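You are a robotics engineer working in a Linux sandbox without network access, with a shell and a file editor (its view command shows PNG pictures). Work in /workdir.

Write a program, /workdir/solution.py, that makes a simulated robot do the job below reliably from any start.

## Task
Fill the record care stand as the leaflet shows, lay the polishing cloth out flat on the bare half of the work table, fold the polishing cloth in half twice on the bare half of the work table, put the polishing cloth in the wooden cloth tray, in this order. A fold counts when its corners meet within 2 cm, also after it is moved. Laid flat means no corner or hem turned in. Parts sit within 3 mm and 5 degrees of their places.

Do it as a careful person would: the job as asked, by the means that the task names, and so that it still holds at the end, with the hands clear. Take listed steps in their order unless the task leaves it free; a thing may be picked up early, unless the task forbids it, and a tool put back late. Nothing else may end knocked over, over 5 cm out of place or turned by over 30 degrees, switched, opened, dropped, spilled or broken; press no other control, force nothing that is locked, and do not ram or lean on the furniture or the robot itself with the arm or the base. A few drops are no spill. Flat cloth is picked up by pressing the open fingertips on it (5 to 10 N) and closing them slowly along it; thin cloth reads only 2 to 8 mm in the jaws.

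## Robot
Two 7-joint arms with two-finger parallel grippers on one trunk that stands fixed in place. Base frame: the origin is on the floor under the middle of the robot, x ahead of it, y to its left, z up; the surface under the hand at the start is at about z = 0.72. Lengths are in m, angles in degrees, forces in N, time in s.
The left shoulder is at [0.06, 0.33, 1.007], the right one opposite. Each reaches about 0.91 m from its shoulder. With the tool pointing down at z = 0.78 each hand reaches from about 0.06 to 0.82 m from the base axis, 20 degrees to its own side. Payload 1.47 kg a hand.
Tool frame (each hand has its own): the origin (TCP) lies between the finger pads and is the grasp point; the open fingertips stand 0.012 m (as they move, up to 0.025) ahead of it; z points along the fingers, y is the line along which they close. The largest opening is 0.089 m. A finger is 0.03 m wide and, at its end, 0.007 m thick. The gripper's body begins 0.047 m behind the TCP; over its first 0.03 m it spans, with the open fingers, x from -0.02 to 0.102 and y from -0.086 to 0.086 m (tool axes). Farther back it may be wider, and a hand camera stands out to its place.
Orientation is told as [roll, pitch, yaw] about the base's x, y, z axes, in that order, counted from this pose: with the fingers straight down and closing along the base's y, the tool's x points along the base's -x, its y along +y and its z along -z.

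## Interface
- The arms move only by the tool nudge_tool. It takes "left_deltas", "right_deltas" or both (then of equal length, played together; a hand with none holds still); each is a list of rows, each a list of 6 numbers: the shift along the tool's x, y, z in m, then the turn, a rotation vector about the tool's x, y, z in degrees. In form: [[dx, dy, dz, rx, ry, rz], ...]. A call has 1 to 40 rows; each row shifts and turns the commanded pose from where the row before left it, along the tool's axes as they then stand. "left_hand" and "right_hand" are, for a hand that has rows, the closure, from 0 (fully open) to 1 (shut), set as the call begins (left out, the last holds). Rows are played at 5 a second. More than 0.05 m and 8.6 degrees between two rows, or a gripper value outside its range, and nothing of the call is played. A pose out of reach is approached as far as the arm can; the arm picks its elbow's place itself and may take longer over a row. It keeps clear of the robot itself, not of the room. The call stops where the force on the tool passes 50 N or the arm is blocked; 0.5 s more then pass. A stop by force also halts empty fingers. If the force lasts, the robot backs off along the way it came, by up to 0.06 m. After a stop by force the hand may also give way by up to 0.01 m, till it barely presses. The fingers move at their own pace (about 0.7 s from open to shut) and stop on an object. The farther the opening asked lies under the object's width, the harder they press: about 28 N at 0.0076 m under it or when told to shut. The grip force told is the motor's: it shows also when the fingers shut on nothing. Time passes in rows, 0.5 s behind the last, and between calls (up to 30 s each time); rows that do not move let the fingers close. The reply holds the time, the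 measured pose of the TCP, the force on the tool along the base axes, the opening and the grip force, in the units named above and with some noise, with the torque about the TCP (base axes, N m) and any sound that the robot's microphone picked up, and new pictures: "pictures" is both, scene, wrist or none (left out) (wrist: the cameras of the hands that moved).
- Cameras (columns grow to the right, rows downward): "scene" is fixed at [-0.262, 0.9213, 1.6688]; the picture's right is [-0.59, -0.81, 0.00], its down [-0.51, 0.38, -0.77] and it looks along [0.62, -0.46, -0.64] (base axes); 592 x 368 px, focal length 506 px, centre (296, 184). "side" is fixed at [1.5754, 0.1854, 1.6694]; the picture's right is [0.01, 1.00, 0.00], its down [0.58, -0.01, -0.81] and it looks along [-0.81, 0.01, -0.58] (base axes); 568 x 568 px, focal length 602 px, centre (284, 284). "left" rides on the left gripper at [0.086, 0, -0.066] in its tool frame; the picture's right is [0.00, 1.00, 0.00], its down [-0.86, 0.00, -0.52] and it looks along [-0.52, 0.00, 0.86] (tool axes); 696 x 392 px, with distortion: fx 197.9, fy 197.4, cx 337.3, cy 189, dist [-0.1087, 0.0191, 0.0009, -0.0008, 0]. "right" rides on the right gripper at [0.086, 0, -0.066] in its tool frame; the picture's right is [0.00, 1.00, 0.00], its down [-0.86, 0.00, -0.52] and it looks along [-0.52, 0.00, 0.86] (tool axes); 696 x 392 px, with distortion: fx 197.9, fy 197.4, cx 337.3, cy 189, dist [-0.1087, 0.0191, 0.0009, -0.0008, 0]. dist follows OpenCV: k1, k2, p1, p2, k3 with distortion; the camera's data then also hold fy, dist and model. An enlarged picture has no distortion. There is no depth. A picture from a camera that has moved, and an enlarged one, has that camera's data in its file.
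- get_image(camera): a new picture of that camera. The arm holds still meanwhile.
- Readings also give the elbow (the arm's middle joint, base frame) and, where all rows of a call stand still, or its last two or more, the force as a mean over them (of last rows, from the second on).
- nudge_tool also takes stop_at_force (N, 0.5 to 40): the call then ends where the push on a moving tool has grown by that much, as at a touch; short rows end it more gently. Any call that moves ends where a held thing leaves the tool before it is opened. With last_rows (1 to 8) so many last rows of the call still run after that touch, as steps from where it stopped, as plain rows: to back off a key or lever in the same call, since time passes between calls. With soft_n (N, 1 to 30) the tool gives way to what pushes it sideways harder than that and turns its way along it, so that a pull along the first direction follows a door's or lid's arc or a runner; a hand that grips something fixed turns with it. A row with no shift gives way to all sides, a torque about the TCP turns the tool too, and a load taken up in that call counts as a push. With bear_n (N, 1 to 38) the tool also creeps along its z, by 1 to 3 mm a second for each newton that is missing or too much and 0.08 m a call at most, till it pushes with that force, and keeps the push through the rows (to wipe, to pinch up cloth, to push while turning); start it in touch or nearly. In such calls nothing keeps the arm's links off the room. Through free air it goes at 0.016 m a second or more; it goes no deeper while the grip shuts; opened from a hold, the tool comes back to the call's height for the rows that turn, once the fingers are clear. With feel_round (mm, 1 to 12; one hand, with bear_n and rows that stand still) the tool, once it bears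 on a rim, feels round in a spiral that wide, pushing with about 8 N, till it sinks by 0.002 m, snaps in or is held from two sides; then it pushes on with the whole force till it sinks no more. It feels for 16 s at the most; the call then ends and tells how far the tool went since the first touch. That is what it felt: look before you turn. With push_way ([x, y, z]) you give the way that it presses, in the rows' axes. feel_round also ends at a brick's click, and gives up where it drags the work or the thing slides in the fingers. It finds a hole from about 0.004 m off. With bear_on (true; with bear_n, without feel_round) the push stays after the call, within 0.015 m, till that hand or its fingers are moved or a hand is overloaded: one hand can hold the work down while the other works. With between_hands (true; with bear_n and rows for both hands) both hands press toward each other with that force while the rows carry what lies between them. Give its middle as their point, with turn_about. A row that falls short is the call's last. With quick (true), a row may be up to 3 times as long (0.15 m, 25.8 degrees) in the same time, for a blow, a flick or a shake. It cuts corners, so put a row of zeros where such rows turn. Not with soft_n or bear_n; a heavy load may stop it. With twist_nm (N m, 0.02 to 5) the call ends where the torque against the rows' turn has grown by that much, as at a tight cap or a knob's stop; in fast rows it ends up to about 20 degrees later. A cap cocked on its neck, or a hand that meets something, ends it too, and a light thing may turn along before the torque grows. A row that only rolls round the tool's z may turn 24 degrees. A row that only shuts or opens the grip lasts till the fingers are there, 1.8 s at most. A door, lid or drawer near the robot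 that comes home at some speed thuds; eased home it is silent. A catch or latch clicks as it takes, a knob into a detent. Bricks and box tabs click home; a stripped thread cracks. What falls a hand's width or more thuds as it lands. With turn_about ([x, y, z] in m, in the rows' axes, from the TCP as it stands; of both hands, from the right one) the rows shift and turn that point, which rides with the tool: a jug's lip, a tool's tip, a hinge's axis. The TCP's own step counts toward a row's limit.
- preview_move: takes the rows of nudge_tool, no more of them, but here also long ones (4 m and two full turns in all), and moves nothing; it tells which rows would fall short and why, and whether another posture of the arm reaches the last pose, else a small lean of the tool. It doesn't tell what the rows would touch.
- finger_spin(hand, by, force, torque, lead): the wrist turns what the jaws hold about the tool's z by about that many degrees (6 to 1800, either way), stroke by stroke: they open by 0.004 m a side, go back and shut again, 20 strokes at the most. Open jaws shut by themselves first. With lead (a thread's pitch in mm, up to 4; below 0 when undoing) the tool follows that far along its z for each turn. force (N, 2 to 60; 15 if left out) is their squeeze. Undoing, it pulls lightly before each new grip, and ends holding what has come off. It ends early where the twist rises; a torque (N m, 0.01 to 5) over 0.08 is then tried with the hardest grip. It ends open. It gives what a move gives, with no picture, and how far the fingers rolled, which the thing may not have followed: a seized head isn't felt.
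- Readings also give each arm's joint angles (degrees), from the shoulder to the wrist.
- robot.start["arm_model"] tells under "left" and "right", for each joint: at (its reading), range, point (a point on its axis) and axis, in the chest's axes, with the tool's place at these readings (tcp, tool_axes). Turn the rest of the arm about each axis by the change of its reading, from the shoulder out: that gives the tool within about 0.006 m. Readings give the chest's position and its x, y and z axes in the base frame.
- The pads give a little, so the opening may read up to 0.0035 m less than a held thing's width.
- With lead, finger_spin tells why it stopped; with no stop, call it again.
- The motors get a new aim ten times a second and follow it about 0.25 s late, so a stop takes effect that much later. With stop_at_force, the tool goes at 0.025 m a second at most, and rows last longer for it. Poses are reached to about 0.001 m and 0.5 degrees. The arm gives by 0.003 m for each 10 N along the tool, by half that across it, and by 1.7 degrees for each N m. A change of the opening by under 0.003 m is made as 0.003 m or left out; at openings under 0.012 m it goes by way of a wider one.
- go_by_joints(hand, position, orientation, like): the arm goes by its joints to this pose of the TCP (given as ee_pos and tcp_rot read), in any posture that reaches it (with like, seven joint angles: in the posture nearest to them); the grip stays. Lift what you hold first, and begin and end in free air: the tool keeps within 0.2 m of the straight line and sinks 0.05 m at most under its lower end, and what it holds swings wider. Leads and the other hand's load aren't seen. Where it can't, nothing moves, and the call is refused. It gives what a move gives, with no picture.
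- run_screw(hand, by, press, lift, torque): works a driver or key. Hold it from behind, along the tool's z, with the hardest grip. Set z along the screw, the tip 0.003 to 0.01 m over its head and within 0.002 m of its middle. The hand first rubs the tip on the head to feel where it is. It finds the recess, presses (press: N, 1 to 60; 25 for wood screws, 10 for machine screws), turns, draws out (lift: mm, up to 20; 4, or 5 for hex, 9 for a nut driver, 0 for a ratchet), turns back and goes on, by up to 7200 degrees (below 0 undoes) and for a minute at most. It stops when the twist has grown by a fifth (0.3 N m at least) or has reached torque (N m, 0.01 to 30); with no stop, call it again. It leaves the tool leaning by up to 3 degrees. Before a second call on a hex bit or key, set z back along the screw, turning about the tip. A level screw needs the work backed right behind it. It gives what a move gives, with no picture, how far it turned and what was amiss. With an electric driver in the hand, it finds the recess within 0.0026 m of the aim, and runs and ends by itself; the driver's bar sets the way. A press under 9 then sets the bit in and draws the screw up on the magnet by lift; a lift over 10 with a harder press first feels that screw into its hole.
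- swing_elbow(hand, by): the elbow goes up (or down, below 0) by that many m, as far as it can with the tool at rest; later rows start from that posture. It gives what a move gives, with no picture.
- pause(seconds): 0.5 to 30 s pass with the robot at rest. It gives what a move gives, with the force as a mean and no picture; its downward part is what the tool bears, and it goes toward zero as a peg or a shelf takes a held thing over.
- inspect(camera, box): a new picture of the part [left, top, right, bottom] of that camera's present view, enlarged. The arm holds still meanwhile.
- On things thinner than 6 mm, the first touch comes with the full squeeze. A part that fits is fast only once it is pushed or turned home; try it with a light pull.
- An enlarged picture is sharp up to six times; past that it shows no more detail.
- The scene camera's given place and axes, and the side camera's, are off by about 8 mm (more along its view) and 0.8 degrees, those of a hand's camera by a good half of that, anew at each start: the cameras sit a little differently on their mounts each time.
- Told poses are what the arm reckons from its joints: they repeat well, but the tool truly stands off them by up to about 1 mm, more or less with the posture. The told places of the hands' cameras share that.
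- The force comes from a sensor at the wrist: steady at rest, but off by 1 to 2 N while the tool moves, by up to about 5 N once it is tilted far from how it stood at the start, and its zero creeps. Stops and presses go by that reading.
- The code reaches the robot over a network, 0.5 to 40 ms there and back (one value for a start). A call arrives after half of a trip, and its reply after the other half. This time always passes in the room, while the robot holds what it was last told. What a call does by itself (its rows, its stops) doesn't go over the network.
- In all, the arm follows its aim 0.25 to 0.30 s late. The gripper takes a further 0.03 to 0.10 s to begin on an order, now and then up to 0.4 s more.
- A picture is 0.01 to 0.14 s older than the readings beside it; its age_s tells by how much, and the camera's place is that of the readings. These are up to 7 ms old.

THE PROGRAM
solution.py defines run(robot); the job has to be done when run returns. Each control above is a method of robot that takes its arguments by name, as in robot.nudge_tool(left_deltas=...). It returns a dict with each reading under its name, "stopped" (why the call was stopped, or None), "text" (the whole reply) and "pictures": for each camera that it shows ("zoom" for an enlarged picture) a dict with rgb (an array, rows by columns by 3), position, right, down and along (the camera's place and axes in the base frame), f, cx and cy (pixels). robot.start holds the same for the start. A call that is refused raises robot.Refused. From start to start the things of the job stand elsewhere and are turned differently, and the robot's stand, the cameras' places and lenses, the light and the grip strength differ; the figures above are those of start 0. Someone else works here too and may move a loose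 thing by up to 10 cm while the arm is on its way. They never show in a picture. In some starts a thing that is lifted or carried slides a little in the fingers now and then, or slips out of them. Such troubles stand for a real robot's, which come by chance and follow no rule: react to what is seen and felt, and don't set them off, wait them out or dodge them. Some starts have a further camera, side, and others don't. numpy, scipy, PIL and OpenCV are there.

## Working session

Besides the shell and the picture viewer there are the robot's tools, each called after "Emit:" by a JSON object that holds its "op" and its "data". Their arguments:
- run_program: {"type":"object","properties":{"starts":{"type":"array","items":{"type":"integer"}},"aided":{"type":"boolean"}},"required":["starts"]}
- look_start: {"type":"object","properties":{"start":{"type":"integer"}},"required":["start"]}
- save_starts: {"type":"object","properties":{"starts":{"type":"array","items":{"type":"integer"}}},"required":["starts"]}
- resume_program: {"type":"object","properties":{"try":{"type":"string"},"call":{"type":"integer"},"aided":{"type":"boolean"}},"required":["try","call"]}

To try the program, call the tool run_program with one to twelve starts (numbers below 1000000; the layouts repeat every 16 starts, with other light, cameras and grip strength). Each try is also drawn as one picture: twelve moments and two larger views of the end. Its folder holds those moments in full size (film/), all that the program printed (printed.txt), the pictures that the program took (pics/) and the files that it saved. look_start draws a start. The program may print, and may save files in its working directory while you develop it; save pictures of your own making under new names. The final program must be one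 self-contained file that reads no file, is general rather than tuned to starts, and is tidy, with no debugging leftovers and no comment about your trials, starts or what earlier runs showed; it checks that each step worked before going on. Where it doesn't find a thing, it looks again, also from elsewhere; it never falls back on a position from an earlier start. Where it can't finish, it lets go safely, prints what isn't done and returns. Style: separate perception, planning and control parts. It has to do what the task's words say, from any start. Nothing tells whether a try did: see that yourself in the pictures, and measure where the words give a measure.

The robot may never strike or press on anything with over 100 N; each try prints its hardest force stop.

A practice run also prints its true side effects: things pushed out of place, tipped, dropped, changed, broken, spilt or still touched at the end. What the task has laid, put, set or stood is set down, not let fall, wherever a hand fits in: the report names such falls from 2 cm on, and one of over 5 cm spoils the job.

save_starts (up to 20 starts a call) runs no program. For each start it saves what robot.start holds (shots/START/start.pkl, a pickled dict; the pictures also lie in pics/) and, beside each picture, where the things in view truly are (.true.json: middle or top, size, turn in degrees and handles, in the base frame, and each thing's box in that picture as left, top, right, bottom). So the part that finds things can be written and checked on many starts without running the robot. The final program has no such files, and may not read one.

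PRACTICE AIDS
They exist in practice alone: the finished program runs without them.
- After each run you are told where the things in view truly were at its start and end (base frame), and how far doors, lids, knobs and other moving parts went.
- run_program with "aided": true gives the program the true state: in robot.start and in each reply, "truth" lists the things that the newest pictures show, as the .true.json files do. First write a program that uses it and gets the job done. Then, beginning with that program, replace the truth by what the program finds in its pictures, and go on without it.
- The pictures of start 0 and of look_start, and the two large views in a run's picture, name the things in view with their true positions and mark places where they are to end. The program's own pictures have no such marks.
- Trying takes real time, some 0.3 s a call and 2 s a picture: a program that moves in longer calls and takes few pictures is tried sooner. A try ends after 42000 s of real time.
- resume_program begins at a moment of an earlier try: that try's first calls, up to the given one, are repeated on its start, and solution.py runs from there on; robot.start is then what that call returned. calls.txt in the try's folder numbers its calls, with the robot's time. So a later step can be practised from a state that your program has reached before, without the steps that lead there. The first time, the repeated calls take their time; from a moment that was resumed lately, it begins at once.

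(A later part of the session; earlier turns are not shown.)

```bash
cd /workdir && cat src/d_cloth.py src/f_cloth.py
```

```text
# ======================================================================================
# Perception: the table's edge, the tray and the cloth
# ======================================================================================

def find_table_edge(view, board):
    """A frame on the table's near edge beside the board, with its x into the table, or None."""
    plan = Plan(Pose(at_height(board.world([-0.15, -0.3, 0]), TABLE_Z), board.axes), 0.3, 0.002)
    wood = plan.of(view, 2 * view.tones[..., 0] - view.tones[..., 2])
    known = ndimage.binary_erosion(plan.known(view), iterations=3)
    rise = known * ndimage.gaussian_filter(wood, (1, 2), order=(1, 0))
    rows, columns = np.arange(len(rise)), np.flatnonzero(known.sum(axis=0) > 60)[::3]
    if len(columns) < 30:
        return None
    slopes = np.arange(-0.3, 0.301, 0.01)
    lines = np.round(rows[:, None, None] + slopes[:, None] * (columns - len(rise) // 2)).astype(int)
    merits = np.percentile(rise[np.clip(lines, 0, len(rise) - 1), columns], 40, axis=-1)
    if merits.max() < 0.03:
        return None
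    near = np.clip(lines[np.unravel_index(merits.argmax(), merits.shape)] + np.arange(-2, 3)[:, None], 0, len(rise) - 1)
    weights = np.maximum(rise[near, columns], 0) ** 2
    points = plan.cells[near, columns]
    slope, offset = np.polyfit(points[..., 1].ravel(), points[..., 0].ravel(), 1, w=np.sqrt(weights).ravel())
    return plan.frame.carrying(Pose([offset, 0, 0], about_up(-np.degrees(np.arctan(slope)))))


def fit_tray(view, guess):
    """The tray as the view shows it near a guess, or None."""
    guesses = [Body(TRAY, guess.at, guess.axes @ about_up(turn)) for turn in range(-5, 6)]
    return locate([view], guesses, 0.014, (), 0.35)


def find_tray(view, edge):
    """The tray, as a dark square on the table, or None."""
    plan = Plan(edge.carrying(Pose([0.42, -0.25, 0.012])), 0.5, 0.005)
    redness = view.tones[..., 0] - 1.5 * view.tones[..., 1]
    pose = find_pattern(view, redness, plan, lambda deep, wide, _: (deep < 0.113) & (wide < 0.113))
    return pose and fit_tray(view, pose)


def yellowness(view):
    """How yellow each pixel is, in a measure by which wood and all greys are alike."""
    red, green, blue = np.moveaxis(np.log(cv2.GaussianBlur(view.rgb, (0, 0), 1.0) + 4.0), -1, 0)
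    return (green - blue) + 2 * (green - red)


class Outline:
    """What all the views show as covered by the cloth, about some middle and at its height, in the bench's frame."""

    def __init__(self, views, bench, middle):
        self.middle, self.view = at_height(middle, 0), views[0]
        self.plan = Plan(bench.carrying(Pose(middle)), 0.42, 0.0012)
        seen, bare, self.least_tint = False, False, np.inf
        for view in views:
            tint, known = self.plan.of(view, yellowness(view)), self.plan.known(view)
            if known.any():
                self.least_tint = np.percentile(tint[known], 25) + 0.22
                seen, bare = seen | known, bare | (known & (tint < self.least_tint))
        covered = np.broadcast_to(seen & ~bare, self.plan.cells.shape[:2]).astype(np.uint8)
        covered = cv2.morphologyEx(covered, cv2.MORPH_CLOSE, np.ones((3, 3), np.uint8))
        contours = cv2.findContours(covered, cv2.RETR_EXTERNAL, cv2.CHAIN_APPROX_NONE)[0]
        contour = max(contours, key=cv2.contourArea, default=np.zeros((1, 1, 2), np.int32))
        inside = cv2.drawContours(np.zeros_like(covered), [contour], 0, 1, cv2.FILLED)
        self.area = float(inside.sum()) * self.plan.step ** 2
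        self.centre = self.middle + (self.plan.cells[inside > 0].mean(axis=0) if self.area else 0)
        self.gaps = self.plan.step * (cv2.distanceTransform(1 - inside, cv2.DIST_L2, 5) - cv2.distanceTransform(inside, cv2.DIST_L2, 5))
        self.points = self.evenly_spaced(self.middle + self.plan.cells[contour[:, 0, 1], contour[:, 0, 0]])
        ahead = np.roll(self.points, -5, axis=0) - np.roll(self.points, 5, axis=0)
        self.normals = unit(np.cross(ahead, UP))
        if ((self.points - self.centre) * self.normals).sum() < 0:
            self.points, self.normals = self.points[::-1], -self.normals[::-1]

    @staticmethod
    def evenly_spaced(points):
        """Points 1 mm apart along a closed line."""
        points = ndimage.gaussian_filter1d(points, 1.0, axis=0, mode="wrap")
        lengths = np.r_[0, np.cumsum(np.linalg.norm(np.diff(points, axis=0), axis=1))]
        return np.c_[tuple(np.interp(np.arange(0, lengths[-1] + 1e-4, 0.001), lengths, values) for values in points.T)]

    def gap(self, points):
        """How far each point lies outside the outline; below zero inside it."""
        cells = (np.atleast_2d(points) - self.middle - self.plan.cells[0, 0]) / self.plan.step
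        return ndimage.map_coordinates(self.gaps, cells[:, :2].T, order=1, mode="nearest")

    def unevenness(self):
        """How much the shading changes within a finger's width inside the outline, as it does at wrinkles and bulges."""
        inside = (self.gaps < -0.005).astype(float)
        shade = inside * np.log(self.plan.of(self.view, self.view.rgb[..., :2].mean(axis=-1)) + 4.0)
        fine, coarse = (ndimage.gaussian_filter(shade, blur) / ndimage.gaussian_filter(inside, blur).clip(0.001) for blur in (3.5, 10))
        return float(np.percentile(np.abs(fine - coarse)[self.gaps < -0.012], 98))

    def disagreement(self, view, margin=0.015):
        """The area that a later view shows as covered in a band outside the outline, or as bare well inside it."""
        covered = self.plan.of(view, yellowness(view)) > self.least_tint
        wrong = self.plan.known(view) & np.where(covered, np.abs(self.gaps - 2 * margin) < margin, self.gaps < -margin)
        return float(ndimage.binary_opening(wrong, iterations=3).sum()) * self.plan.step ** 2

    def later_length(self, view, line):
        """How long a later view shows the cloth to be along the x of a frame in the base frame."""
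        plan = Plan(line.shifted(UP * 0.004), 0.2, 0.001)
        covered = plan.known(view) & (plan.of(view, yellowness(view)) > self.least_tint)
        places = plan.cells[covered[:, np.abs(plan.cells[0, :, 1]) < 0.008].mean(axis=1) > 0.5, 0, 0]
        return float(np.ptp(places)) if len(places) else 0.0

    def later_share(self, view, point):
        """What share of the table about a point in the base frame a later view shows as covered."""
        plan = Plan(Pose(point), 0.025, 0.002)
        known = plan.known(view)
        return float((known & (plan.of(view, yellowness(view)) > self.least_tint)).sum() / max(known.sum(), 1))

    def straight_side(self, facing):
        """The longest straight stretch that faces about along a heading: its middle as a frame with x inward, and its length."""
        best, side = self.points[:0], Pose(self.centre, about_up(facing + 180))
        for yaw in facing + 180 + np.arange(-44, 45, 2):
            points = self.points[self.normals @ about_up(yaw)[:, 0] < -0.87]
            depths = points @ about_up(yaw)[:, 0]
            for depth in depths[::8]:
                if (np.abs(depths - depth) < 0.008).sum() > len(best):
                    best, side = points[np.abs(depths - depth) < 0.008], Pose(self.centre, about_up(yaw))
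        if len(best) < 20:
            return side, 0.0
        deep, along, _ = side.local(best).T
        slope, offset = np.polyfit(along, deep, 1)
        middle = (along.min() + along.max()) / 2
        return side.carrying(Pose([offset + slope * middle, middle, 0], about_up(-np.degrees(np.arctan(slope))))), np.ptp(along) + 0.006

    def spikes(self, arm=25):
        """The outline's outward corners, the sharpest first: each as its place, the way inward and its angle."""
        before, after = (unit(np.roll(self.points, shift, axis=0) - self.points) for shift in (arm, -arm))
        angles = np.degrees(np.arctan2(np.cross(after, before)[:, 2], (after * before).sum(axis=1))) % 360
        sharpest = np.flatnonzero((angles == ndimage.minimum_filter1d(angles, 2 * arm + 1, mode="wrap")) & (angles < 140))
        return [(self.points[k], unit(before[k] + after[k]), angles[k]) for k in sharpest[np.argsort(angles[sharpest])]]

    def corners(self, arm=70, tip=20):
        """The outline's square corners that have straight sides, each as a frame with x and y along those sides."""
        found = []
        for point, _, _ in self.spikes():
            run = np.roll(self.points, -np.linalg.norm(self.points - point, axis=1).argmin(), axis=0)
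            after, before = run[tip:arm], run[-arm:-tip]
            if len(run) < 4 * arm:
                break
            axes = about_up(heading(unit(after[-1] - after[0]) + np.cross(unit(before[0] - before[-1]), UP)))
            across = [(before @ axes)[:, 0], (after @ axes)[:, 1]]
            corner = Pose(axes @ [across[0].mean(), across[1].mean(), 0], axes)
            if max(map(np.ptp, across)) < 0.008 and apart(corner.at, point) < 0.02:
                found.append(corner)
        return found


def fit_oblong(outline, size, facing=0.0):
    """The pose of an oblong of this size (along its x and y) that has as much of the outline on its sides as can be.
    Its x lies within 45 degrees of the heading facing."""
    half, best, most = np.array(size) / 2, None, -np.inf
    places = np.arange(-0.1, 0.1001, 0.002)[:, None]
    for yaw in facing + np.arange(-45, 45, 1.5):
        axes = about_up(yaw)
        points, normals = (outline.points[::4] - outline.centre) @ axes, outline.normals[::4] @ axes
        shift, merit = np.zeros(3), 0.0
        for k in (0, 1):
            facing = np.where(np.abs(normals[:, k]) > 0.96, np.sign(normals[:, k]), np.nan)
            merits = (np.abs(points[:, k] - places - facing * half[k]) < 0.004).sum(axis=1)
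            merits = merits - 0.5 * (np.abs(points[:, k] - places) > half[k] + 0.008).sum(axis=1)
            shift[k], merit = places[merits.argmax(), 0], merit + merits.max()
        if merit > most:
            best, most = Pose(outline.centre + axes @ shift, axes), merit

    def residuals(change):
        pose = best.carrying(Pose([*change[:2], 0], about_up(change[2])))
        misses = np.abs(pose.local(outline.points)[:, :2]) - half
        return misses.max(axis=1), np.ones(len(misses))

    for scale in (0.003, 0.002):
        change = solve(lambda change: (residuals(change)[0] / scale, residuals(change)[1]), np.array([0.005, 0.005, 2.0]), 1.0)
        best = best.carrying(Pose([*change[:2], 0], about_up(change[2])))
    return best
# ======================================================================================
# Planning: where to pinch the cloth and how to lead it
# ======================================================================================

HALF = CLOTH_SIDE / 2
AHEAD, LEFTWARD = np.eye(3)[:2]
CORNERS = np.array([[-1, -1, 0], [1, -1, 0], [1, 1, 0], [-1, 1, 0]], float)
HEM_INSET = 0.052
SIDE_INSET = 0.028
CREASE_OPENING = 0.046
GATHER_OPENING = 0.072
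GATHERED_LENGTH = 0.251
EDGE_OPENING = 0.034
PINCH_FORCE = 10
FLAT_WITHIN = 0.0105
MOST_SKEW = 0.004
MOST_UNEVEN = 0.034
SIZES = ((CLOTH_SIDE, CLOTH_SIDE), (HALF, CLOTH_SIDE), (HALF, HALF))
LAYS = ("lift", "swing", "turn")

# Stances are the yaws of hands that work side by side: with their cameras inward, both to the right, or outward.
WIDE = {"left": 90, "right": -90}
NARROW = {"left": 90, "right": 90}
CLOSE = {"left": -90, "right": 90}
LEAST_SPANS = ((WIDE, 0.257), (NARROW, 0.207))


def fingertips(pose, gap=0.0):
    return pose.at + fingertip_reach(gap) * pose.axes[:, 2]


def tip_pose(side, tip, axes):
    """The pose of the tool that has its shut fingertips at tip, leaning as much as the arm needs."""
    for _ in range(2):
        axes = within_reach(side, Pose(tip - fingertip_reach(0.0) * axes[:, 2], axes)).axes
    return Pose(tip - fingertip_reach(0.0) * axes[:, 2], axes)


def pinch_pose(side, point, closing, opening, turn=100, obstacles=()):
    """The pose that has both open fingertips level at a point, closing along a heading, or None.
    Of the two ways round, it takes the one whose wrist is turned nearest to turn."""
    skin = hand_shape(opening).skin(0.015)
    for lean in range(0, 21, 2):
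        tip = point + UP * 0.015 * np.sin(np.radians(lean))
        leaning = [tool_axes(0, pitch, yaw) for pitch in (-lean, lean) for yaw in (closing - 90, closing + 90)]
        poses = [Pose(tip - fingertip_reach(opening) * axes[:, 2], axes) for axes in leaning]
        for pose in sorted(poses, key=lambda pose: abs(wrist_turn(side, pose) - turn)):
            if (all(reachable(side, pose.shifted(UP * rise), MOST_TURN) for rise in (0, 0.05))
                    and (clearances(pose.world(skin), obstacles) > 0.012).all()):
                return pose
    return None


def press_pose(side, frame, point):
    """The pose that has the shut fingertips at a point of the frame, leaning about its y so that their whole width bears."""
    for lean in range(41):
        axes = turned(LEFTWARD * -np.radians(lean)) @ tool_axes(0, 0, WIDE[side])
        pose = frame.carrying(Pose(point + UP * 0.007 * np.sin(np.radians(lean)) - fingertip_reach(0.0) * axes[:, 2], axes))
        if stretch(side, pose) < ARM_LENGTH - 0.008:
            break
    return pose


def upright(side, pose, tip):
    """Axes with the fingers straight down and as near to the pose's yaw as the wrist allows at tip."""
    turn = wrist_turn(side, pose) + SIDES[side] * wrapped(heading(pose.at - SHOULDERS[side]) - heading(tip - SHOULDERS[side]))
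    return tool_axes(0, 0, yaw_for(side, tip, np.clip(turn, 15, MOST_TURN)))


def side_gaps(outline, oblong, size, corner_margin=0.02):
    """For the near, right, far and left side of an oblong, how far points along it lie outside the outline."""
    corners = oblong.world(CORNERS * [*size, 0] / 2)
    gaps = []
    for a, b in zip(np.roll(corners, 1, axis=0), corners):
        gaps.append(outline.gap(np.linspace(a + corner_margin * unit(b - a), b - corner_margin * unit(b - a), 40)))
    return np.array(gaps)


def open_hem(outline, inward=0):
    """The side that has the cloth toward the heading inward, if most of the cloth lies open and that side is straight and
    long enough for both hands: a frame on it with x inward, and the room that there is along it for two pinches. Else None."""
    side, length = outline.straight_side(inward + 180)
    places = np.arange(0.019 - length / 2, length / 2 - 0.019, 0.001)
    pads = [side.world([[HEM_INSET + x, place, 0] for x in (-0.027, 0.027)]) for place in places]
    places = places[[outline.gap(pair).max() < -0.01 for pair in pads]]
    if (outline.area < 0.53 * CLOTH_SIDE ** 2 or length > 0.34 or abs(heading(side.axes[:, 0]) - inward) > 32
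            or len(places) < 1000 * LEAST_SPANS[-1][1] or np.abs(places).max() < length / 2 - 0.03):
        return None
    return side.carrying(Pose(LEFTWARD * (places[0] + places[-1]) / 2)), np.ptp(places)


def paired_pinches(frame, line, span, stance):
    """Poses for both hands that pinch across a line so far apart, or None. line is its middle, with y along it."""
    poses = {}
    for side, sign in SIDES.items():
        place = line.carrying(Pose(sign * span / 2 * LEFTWARD))
        wish = frame.carrying(place).carrying(Pose(np.zeros(3), tool_axes(0, 0, stance[side])))
        poses[side] = pinch_pose(side, wish.at, heading(frame.axes @ line.axes[:, 0]), CREASE_OPENING, wrist_turn(side, wish))
        if not poses[side] or np.linalg.norm(wish.turn_to(poses[side])) > 45 or place.world(CORNERS * [0.03, 0.015, 0])[:, 0].min() < 0.007:
            return None
    return poses


def near_pinches(frame, outline):
    """Poses for both hands that pinch the near side by its ends, and their stance; or None."""
    found = open_hem(outline)
    if not found:
        return None
    side, room = found
    stance, least = next((choice for choice in LEAST_SPANS if choice[1] <= room), LEAST_SPANS[-1])
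    poses = paired_pinches(frame, side.carrying(Pose(AHEAD * HEM_INSET)), max(room - 0.018, least), stance)
    return poses and (poses, stance)


def side_pinches(frame, outline):
    """Poses for both hands that pinch the right side, the left hand at its near end and the right one as far along as
    it reaches; or None."""
    found = open_hem(outline, 90)
    if not found:
        return None
    side, room = found
    for less in np.arange(0.018, room - LEAST_SPANS[-1][1], 0.005):
        poses = paired_pinches(frame, side.carrying(Pose([HEM_INSET, (less - 0.018) / 2, 0])), room - less, NARROW)
        if poses and frame.local(poses["right"].at)[0] < 0.305:
            return poses
    return None


def leaning_back(side, pose, angle):
    """The pose with the wrist leaning toward its shoulder."""
    hinge = np.cross(unit(at_height(pose.at - SHOULDERS[side], 0)), UP)
    return tip_pose(side, fingertips(pose), turned(hinge * np.radians(angle)) @ pose.axes)


def close_pinch(side, line, place, opening):
    """The pose of a hand that pinches across a line close beside the other hand, at a place along the line's y."""
    axes = tool_axes(0, 0, CLOSE[side])
    return line.carrying(Pose(place * LEFTWARD - fingertip_reach(opening) * axes[:, 2], axes))


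def crease_pinch(packet):
    """The right hand's pose for taking the folded cloth by the middle of its last crease: one fingertip bears on
    the cloth just behind the crease, which lifts it, and the other is rolled down to the table before it."""
    axes = turned(LEFTWARD * np.radians(4)) @ tool_axes(0, 0, -90)
    tip = np.array([HALF / 2 - 0.023 + EDGE_OPENING / 2, 0, 0.002])
    return packet.carrying(Pose(tip - fingertip_reach(EDGE_OPENING) * axes[:, 2], axes))


def faults(outline, square):
    """For each of the square's CORNERS, how far the outline strays from it or from the sides next to it."""
    sides = side_gaps(outline, square, SIZES[0])
    sides = np.maximum(sides + 0.002, -sides - 0.001)
    beside = np.maximum(sides[:, 20:].max(axis=1), np.roll(sides[:, :20].max(axis=1), -1))
    return np.maximum(outline.gap(square.world(CORNERS * HALF)), beside)


def skew(outline, square):
    """How far the near hem is offset to the left against the far hem."""
    sides = side_gaps(outline, square, SIZES[0])
    near, right, far, left = np.polyfit(np.linspace(0.065, 0.935, sides.shape[1]), sides.T, 1)[0]
    return (near - right + far - left) / 2


def suitable_remedies(outline, square, tried):
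    """Yields what may help cloth that doesn't lie flat, the most promising first, given what has been tried.
    Smoothing opens what is tucked under the near hem, wiping a corner that is turned up, and lifting the cloth by a hem
    what hangs opposite. Swinging it round and turning it over bring other faults to those places."""
    lays = [remedy for remedy in tried if remedy in LAYS]
    lately = list(itertools.takewhile(lambda remedy: remedy not in LAYS, reversed(tried)))
    corners = faults(outline, square)
    near, right, far, left = np.percentile(side_gaps(outline, square, SIZES[0]), 70, axis=1) > 0.012
    is_square = corners.max() < 0.045 and abs(heading(square.axes[:, 0])) < 12
    is_dog_eared = is_square and not (near or right or far or left)
    if outline.points[:, 0].min() < 0.001 and tried[-1:] != ["pull"]:
        yield "pull"
    if is_square and "smooth" not in lately:
        yield "smooth"
    if is_dog_eared and "wipe" not in lately:
        yield "wipe"
    if len(lays) < (8 if outline.area > 0.8 * CLOTH_SIDE ** 2 else 4):
        if lays and lays[-1] != "turn":
            if right or left or (is_dog_eared and corners.argmax() % 2):
                yield "swing"
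            if is_square or lays[-1] == "swing" or lays[-2:] == ["lift", "lift"]:
                yield "turn"
        yield from ("lift", "swing")


def find_folded(outline, folds, facing):
    """The pose of the cloth if the outline shows it neatly folded so many times, or None. Its x points to the last
    crease, which lies about along the heading facing."""
    oblong = fit_oblong(outline, SIZES[folds], facing)
    sides = side_gaps(outline, oblong, SIZES[folds])
    excess = -(np.median(sides[:2], axis=1) + np.median(sides[2:], axis=1))
    if excess.max() > 0.011 or np.abs(sides).max() > (0.012 if folds == 1 else 0.0095):
        return None
    return oblong if folds == 1 or outline.unevenness() < MOST_UNEVEN else None


def lies_in_tray(outline, tray):
    """Whether the outline is that of the neatly folded cloth and lies within the walls of the tray at this pose."""
    return (np.abs(tray.local(outline.points)[:, :2]).max() < TRAY_ROOM / 2 + 0.003
            and find_folded(outline, 2, heading(tray.axes[:, 0])) is not None)


def lies_at(pose, goal, distance, angle):
    return apart(pose.at, goal.at) < distance and np.linalg.norm(pose.turn_to(goal)) < angle


def grip_pose(side, grip, opening, obstacles):
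    """A pose for pinching at a grip, closing as nearly along its x as the arm can, or None."""
    for swerve in (0, 15, -15, 30, -30, 45, -45, 60, -60, 75, -75, 90):
        pose = pinch_pose(side, grip.at, heading(grip.axes[:, 0]) + swerve, opening, obstacles=obstacles)
        if pose is not None and wrist_turn(side, pose) < 250:
            return pose
    return None


def has_footing(points, tray):
    """How far each point lies within the places where fingers can stand: off the tray's rim and the table's edge."""
    points = np.atleast_2d(points)
    off_rim = np.abs(np.abs(tray.local(points)[:, :2]).max(axis=1) - TRAY_ROOM / 2)
    return np.minimum(off_rim - 0.03, points[:, 0] - 0.018)


def middle_grip(outline, tray):
    """The grip that lies deepest in the outline."""
    points = outline.middle + outline.plan.cells[::4, ::4].reshape(-1, 3)
    return Pose(points[np.minimum(-outline.gap(points), has_footing(points, tray)).argmax()])


def tip_grips(outline, tray, way):
    """Grips by the outline's tips, each with the fingers' opening, beginning with the tip that lies farthest in one way."""
    grips, corners = [], outline.corners()
    for point, inward, angle in sorted(outline.spikes(), key=lambda spike: -spike[0] @ way):
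        corner = next((corner for corner in corners if apart(corner.at, point) < 0.02), None)
        depth, opening = (0.025, 0.03) if corner is None else (0.038, 0.038)
        if corner is not None:
            point, inward = corner.at, unit(corner.axes[:, 0] + corner.axes[:, 1])
        for more in (0.0, 0.012):
            grip = Pose(point + (depth + more) * inward, about_up(heading(inward) + 90))
            if angle < 125 and has_footing(grip.at, tray)[0] > 0:
                grips.append((grip, opening + more))
    return grips


def shoulder_grip(outline, held, asides):
    """A grip far from the held point, and far aside from the line to the cloth's end, which is its diagonal.
    There it is near to a corner that shares a hem with the held one. asides are the angles from that line to choose from."""
    held = at_height(held, 0)
    diagonal = heading(max(outline.points - held, key=np.linalg.norm))
    pads = [[x * (CREASE_OPENING / 2 + 0.004), y, 0] for x in (-1, 0, 1) for y in (0, 0.013)]
    places = itertools.product(np.arange(0.18, 0.291, 0.005), asides)
    for distance, aside in sorted(places, key=lambda place: -150 * place[0] - abs(place[1])):
        grip = Pose(held, about_up(diagonal + aside - 90)).carrying(Pose(LEFTWARD * distance))
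        if outline.gap(grip.world(pads)).max() < -0.007 and grip.world(pads)[:, 0].min() > 0.008:
            return grip
    return None
```

```bash
cd /workdir && cat mock.py; cat p1.py; cat sq.py
```

```text
# dry run of the cloth moves against a kinematic mock
from oc import *
class Fake:
    def __init__(s):
        s.P={k:Pose(v.at,v.axes) for k,v in RESTING.items()}; s.g={'left':.08,'right':.08}; s.t=0; s.worst={}; s.tag=''; s.start={**s.read(),'pictures':{}}
    def read(s):
        d={'stopped':None,'time':s.t}
        for k,p in s.P.items():
            d.update({k+'_ee_pos':p.at,k+'_tcp_rot':Rotation.from_matrix(p.axes@FINGERS_DOWN).as_euler('xyz',degrees=True),k+'_finger_gap':max(s.g[k],.0025),k+'_grip_force':25,k+'_wrist_force':[0,0,20],k+'_wrist_torque':[0,0,0]})
        return d
    def nudge_tool(s,**a):
        n=len(a.get('left_deltas') or a.get('right_deltas')); s.t+=n*.2+.5; assert 1<=n<=40
        for i in range(n):
            for k in s.P:
                if k+'_hand' in a: s.g[k]=(1-a[k+'_hand'])*WIDEST_GAP
                if k+'_deltas' in a:
                    r=np.array(a[k+'_deltas'][i]); assert np.linalg.norm(r[:3])<=.05 and np.linalg.norm(r[3:])<=8.6,(r,s.tag)
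                    p=s.P[k]=s.P[k].carrying(Pose(r[:3],turned(np.radians(r[3:])))); w=s.worst.setdefault(s.tag,[0,999,0,0,9])
                    w[:4]=max(w[0],stretch(k,p)),min(w[1],wrist_turn(k,p)),max(w[2],wrist_turn(k,p)),max(w[3],np.degrees(np.arccos(-p.axes[2,2]-1e-9)))
            w[4]=min(w[4],Body(hand_shape(s.g['right']),s.P['right'].at,s.P['right'].axes).distance(s.P['left'].world(hand_shape(s.g['left']).skin(.02))).min()) if np.linalg.norm(s.P['left'].at-s.P['right'].at)<.35 else w[4]
        return s.read()
def make(edge,y):
    f=Fake(); rig=Rig(f); rig.look=lambda *a:None
    b=Bench(rig,Body(BOARD,[edge+.195,y,.72],np.eye(3))); b.frame=Pose([edge,y-.33,.72]); b.tray=Body(TRAY,b.frame.world([.13,-.36,0]),np.eye(3))
    c=ClothWork(rig,b); b.bear=lambda sides,force:rig.hold(sides,2); c.report=c.peek=c.note=lambda *a:None; return f,b,c
Outline.disagreement=lambda *a:0
Outline.later_length=lambda *a:0
Outline.later_share=lambda *a:1
Fake.Refused=KeyError
if __name__=='__main__':
    O={k:load('082',*k) for k in [(18,178),(29,175)]}; O.update({k:load('083',*k) for k in [(13,18),(13,34),(13,50),(3,56),(3,153),(18,104),(18,123)]})
    Q={k:load('090',*k) for k in [(5,114),(5,235),(32,160),(32,243),(3,263),(3,284),(4,285),(8,270)]}
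    for lay in [(.47,.48),(.47,.38),(.32,.38),(.32,.53)]:
        f,b,c=make(*lay); seq=[]
        def obs(looks=(0,),middle=BENCH_MIDDLE):
            for l in looks: b.view(l,middle)
            return O[seq.pop(0)]
        c.observe=c.observe_held=obs; sq=fit_oblong(O[18,178],SIZES[0]); print(lay)
        def go(tag,fn):
            f.tag=tag; t=f.t
            try: fn()
            except Setback as e: print('  SETBACK',e); b.withdraw()
            w=f.worst[tag]; t=f.t-t; t0=f.t; f.tag=tag+'L'; b.view(0,BENCH_MIDDLE); w2=f.worst[f.tag]
            print('  %-8s %3.0fs stretch %.3f turn %3.0f..%3.0f lean %2.0f room %3.0f | look %2.0fs room %3.0f'%(tag,t,*w[:4],w[4]*1000,f.t-t0,w2[4]*1000))
        seq[:]=[(13,18),(13,34),(13,50)]; go('spread',lambda:c.spread(O[13,18])); print(seq)
        go('loosen',lambda:c.loosen(O[3,153]))
        for k in [(3,56),(18,123),(18,104),(13,50)]:
            h=near_pinches(b.frame,O[k])
            if h: go('near%d'%k[1],lambda:c.lift_by_near_hem(O[k],*h))
        for k in Q:
            h=side_pinches(b.frame,Q[k]); print(k,h and [(b.frame.local(fingertips(p,.046))*1000).round() for p in h.values()],list(suitable_remedies(Q[k],fit_oblong(Q[k],SIZES[0]),['lift'])),list(suitable_remedies(Q[k],fit_oblong(Q[k],SIZES[0]),['lift','smooth'])))
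            if h: go('swing%d'%k[1],lambda:c.swing_round(Q[k],h))
        for k,cc in enumerate(CORNERS): go('wipe%d'%k,lambda:c.wipe(Pose([.176,0,0]),cc))
        go('straighten',lambda:c.straighten(Pose([HALF+.018,-.04,0],about_up(-85))))
        go('smooth',lambda:c.smooth(O[18,178],sq))
        go('over',lambda:c.turn_over(*near_pinches(b.frame,O[18,178])))
        go('fold1',lambda:c.fold_first(O[18,178],paired_pinches(b.frame,sq,CLOTH_SIDE-2*SIDE_INSET,WIDE)))
        go('shift',lambda:c.shift(Pose([.08,0,0]),Pose([HALF+.018,-.04,0],about_up(-90))))
        go('fold2',lambda:c.fold_second(O[18,178],Pose([HALF+.018,-.04,0],about_up(-90))))
        go('settle',lambda:c.settle(O[18,178],Pose([.088,-.095,0])))
        go('shift2',lambda:c.shift(Pose([.13,-.04,0]),b.tray_lane().carrying(Pose([-(TRAY_ROOM+HALF)/2-.04,0,0]))))
        go('away',lambda:c.put_away(O[18,178],b.tray_lane().carrying(Pose([-(TRAY_ROOM+HALF)/2-.04,0,0]))))
import re
def sub(f, a, b, n=1):
    s = open(f).read(); assert s.count(a) >= 1, (f, a[:60]); assert n != 1 or s.count(a) == 1, (f, s.count(a), a[:60]); open(f, 'w').write(s.replace(a, b))
def cut(f, start, end, new=''):
    s = open(f).read(); i = s.index(start); j = s.index(end, i + 1); open(f, 'w').write(s[:i] + new + s[j:])
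import sys,glob,re
# sq.py RUN -> one line per run: sequence of steps with true open fraction
for d in sorted(glob.glob('runs/'+sys.argv[1]+'*')):
    L=open(d+'/log.txt').read().split('\n'); out=[]; on=False; n=0; seen=False
    for l in L:
        m=re.search(r' #(\d+)',l)
        if m: n=int(m.group(1))
        if 'NOTE' in l: seen=True; f='f0'
        if 'SEEN' in l: on=True; seen=True; f=re.search(r'SEEN (f\d)',l).group(1)
        if not on: continue
        if 'TRUE' in l and seen:
            seen=False; o=float(re.search(r'open ([\d.]+)',l).group(1)); out.append('[%d:%d%s]'%(n,round(o*100),'' if f=='f0' else ' '+f+' m'+re.search(r'MEET (\d+)',l).group(1)))
        m=re.search(r' > (\w+)',l)
        if m: out.append({'draw_out':'out','take_by':'out','spread_by':'spr','lay_by_near_hem':'NEAR','lift_by_near_hem':'NEAR','swing_round':'SWING','lay_by_far_hem':'FAR','comb_near_hem':'comb','press_corner':'prs','pull_in':'pull','bring_near':'turn','fold_first':'F1','fold_second':'F2'}.get(m.group(1),m.group(1)))
        if 'SETBACK' in l: out.append('!'+('nothing' if "don't hold" in l else 'slip' if 'left the tool' in l else 'short' if 'short' in l else l.split(None,4)[-1][:28]))
        if 'done real' in l: out.append(l.split('done')[1])
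    print(d[5:],' '.join(out))
```

```bash
cd /workdir && python sq.py 093; for d in runs/093*; do echo $d $(grep -h -E "> (fold_first|fold_second|put_away|INTRAY)|bench" $d/log.txt | awk '{print $1,$3}' | tr '\n' ' '); done
```

```text
093_start1 [96:21] out [115:41] spr [140:53] spr [166:51] out [185:31] spr [210:36] spr [239:36] out !slip [263:37] loosen out lay_out [285:23] out [304:33] spr [328:51] spr !short [337:53] NEAR [371:96]  real 5957
093_start13 [94:21] out [113:38] spr [140:68] spr [164:75] NEAR [197:96] smooth [216:98] F1 [234:52 f1 m309] shift [242:50 f1 m309] F2 [276:25 f2 m21] settle [292:26 f2 m18] shift [301:26 f2 m16] put_away [317:27 f2 m17] INTRAY  real 4687
093_start18 [98:21] out [114:44] spr [137:71] [141:73] NEAR [173:96] smooth [194:99] F1 [214:51 f1 m318] shift [222:51 f1 m316] F2 [257:25 f2 m20] settle [273:27 f2 m15] shift [282:25 f2 m15] put_away [298:27 f2 m9] INTRAY loosen out lay_out [319:19] out [335:35] spr [353:44] spr [377:67]  real 5938
093_start25 [174:21] out [190:41] spr [208:74] [212:74] NEAR [243:100] smooth [263:99] wipe [274:98] SWING [322:100] F1 [342:50 f1 m319] shift [350:50 f1 m317] straighten [358:52 f1 m321] shift [366:49 f1 m315] F2 [399:26 f2 m33] settle !the fingers haven't taken th [418:26 f2 m33] shift [427:26 f2 m32] put_away [443:26 f2 m39] INTRAY  real 5619
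093_start29 [97:21] out [112:34] spr [136:48] spr [160:32] out [179:63] spr [201:83] [205:84] NEAR [238:99] F1 [258:50 f1 m319] shift [266:49 f1 m318] F2 [298:25 f2 m16] settle [314:25 f2 m13] shift [323:26 f2 m13] put_away [339:26 f2 m11] INTRAY  real 5260
093_start3 [98:21] out [122:38] spr [147:31] spr [171:55] out !nothing [195:53] out [215:40] spr [240:86] [244:88] NEAR [277:100] F1 [296:51 f1 m315] shift [305:50 f1 m313] F2 [335:26 f2 m17] settle [351:26 f2 m14] shift [360:25 f2 m13] put_away [376:26 f2 m6] INTRAY  real 5316
093_start30 [106:21] out [124:37] spr [144:60] [148:60] NEAR [180:79] pull [188:78] SWING [234:99] F1 [254:51 f1 m315] shift [262:50 f1 m313] F2 [295:26 f2 m7] settle [311:26 f2 m7] shift [320:26 f2 m7] put_away [336:26 f2 m6] INTRAY  real 4885
093_start32 [17:21] out [36:34] spr [57:62] [61:63] NEAR [92:98] smooth [111:100] F1 [131:51 f1 m323] shift [139:51 f1 m321] F2 [169:27 f2 m19] settle !the fingers haven't taken th [188:28 f2 m33] shift [197:28 f2 m33] loosen out lay_out [220:25] out !nothing [242:25] out [259:22] lay_out [265:23]  real 4252
093_start4 [119:21] out [134:34] spr [158:62] [162:62] NEAR [196:99] SWING [240:100] F1 [260:52 f1 m320] shift [268:51 f1 m318] F2 [303:26 f2 m21] settle [319:25 f2 m26] shift [328:26 f2 m27] put_away [344:26 f2 m23] INTRAY  real 4940
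093_start5 [17:21] out [34:39] spr [53:71] [57:72] NEAR [88:100] F1 [107:51 f1 m317] shift [115:51 f1 m317] F2 [149:25 f2 m18] settle [165:26 f2 m14] shift [174:26 f2 m14] put_away [190:26 f2 m8] INTRAY  real 3216
093_start6 [105:21] out [123:37] spr [150:56] [154:56] NEAR [184:99] SWING [229:100] F1 [249:51 f1 m316] shift [257:49 f1 m315] straighten [265:51 f1 m318] shift [273:51 f1 m314] F2 [306:26 f2 m4] settle [322:26 f2 m4] shift [331:26 f2 m4] put_away [347:26 f2 m5] INTRAY  real 5029
093_start8 [95:21] out [114:41] spr [142:74] [146:75] NEAR [179:100] F1 [198:50 f1 m317] shift [206:51 f1 m316] shift [214:51 f1 m314] F2 [264:28 f2 m43] settle [280:29 f2 m62] loosen out lay_out [302:21] out [321:33] spr [345:48] spr [368:63]  real 5961
runs/093_start1 166.8 [470.2
runs/093_start13 163.5 [319.4 389.6 fold_first 440.8 fold_second 547.0 put_away 576.9 INTRAY
runs/093_start18 173.5 [420.3 352.9 fold_first 409.3 fold_second 515.6 put_away 546.5 INTRAY
runs/093_start25 325.2 [370.5 600.0 fold_first 686.6 fold_second 795.5 put_away 827.2 INTRAY
runs/093_start29 178.5 [319.6 457.5 fold_first 512.7 fold_second 616.7 put_away 647.7 INTRAY
runs/093_start3 186.2 [470.1 502.9 fold_first 558.6 fold_second 659.5 put_away 688.9 INTRAY
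runs/093_start30 196.1 [320.3 445.4 fold_first 502.0 fold_second 607.3 put_away 637.7 INTRAY
runs/093_start32 32.4 [369.8 200.8 fold_first 261.0 fold_second
runs/093_start4 216.8 [420. 445.4 fold_first 500.8 fold_second 614.7 put_away 645.9 INTRAY
runs/093_start5 31.6 [320.7 162.0 fold_first 216.5 fold_second 324.6 put_away 354.7 INTRAY
runs/093_start6 189.7 [470.5 426.3 fold_first 514.0 fold_second 622.5 put_away 653.7 INTRAY
runs/093_start8 172.7 [369.7 325.1 fold_first 393.7 fold_second
```

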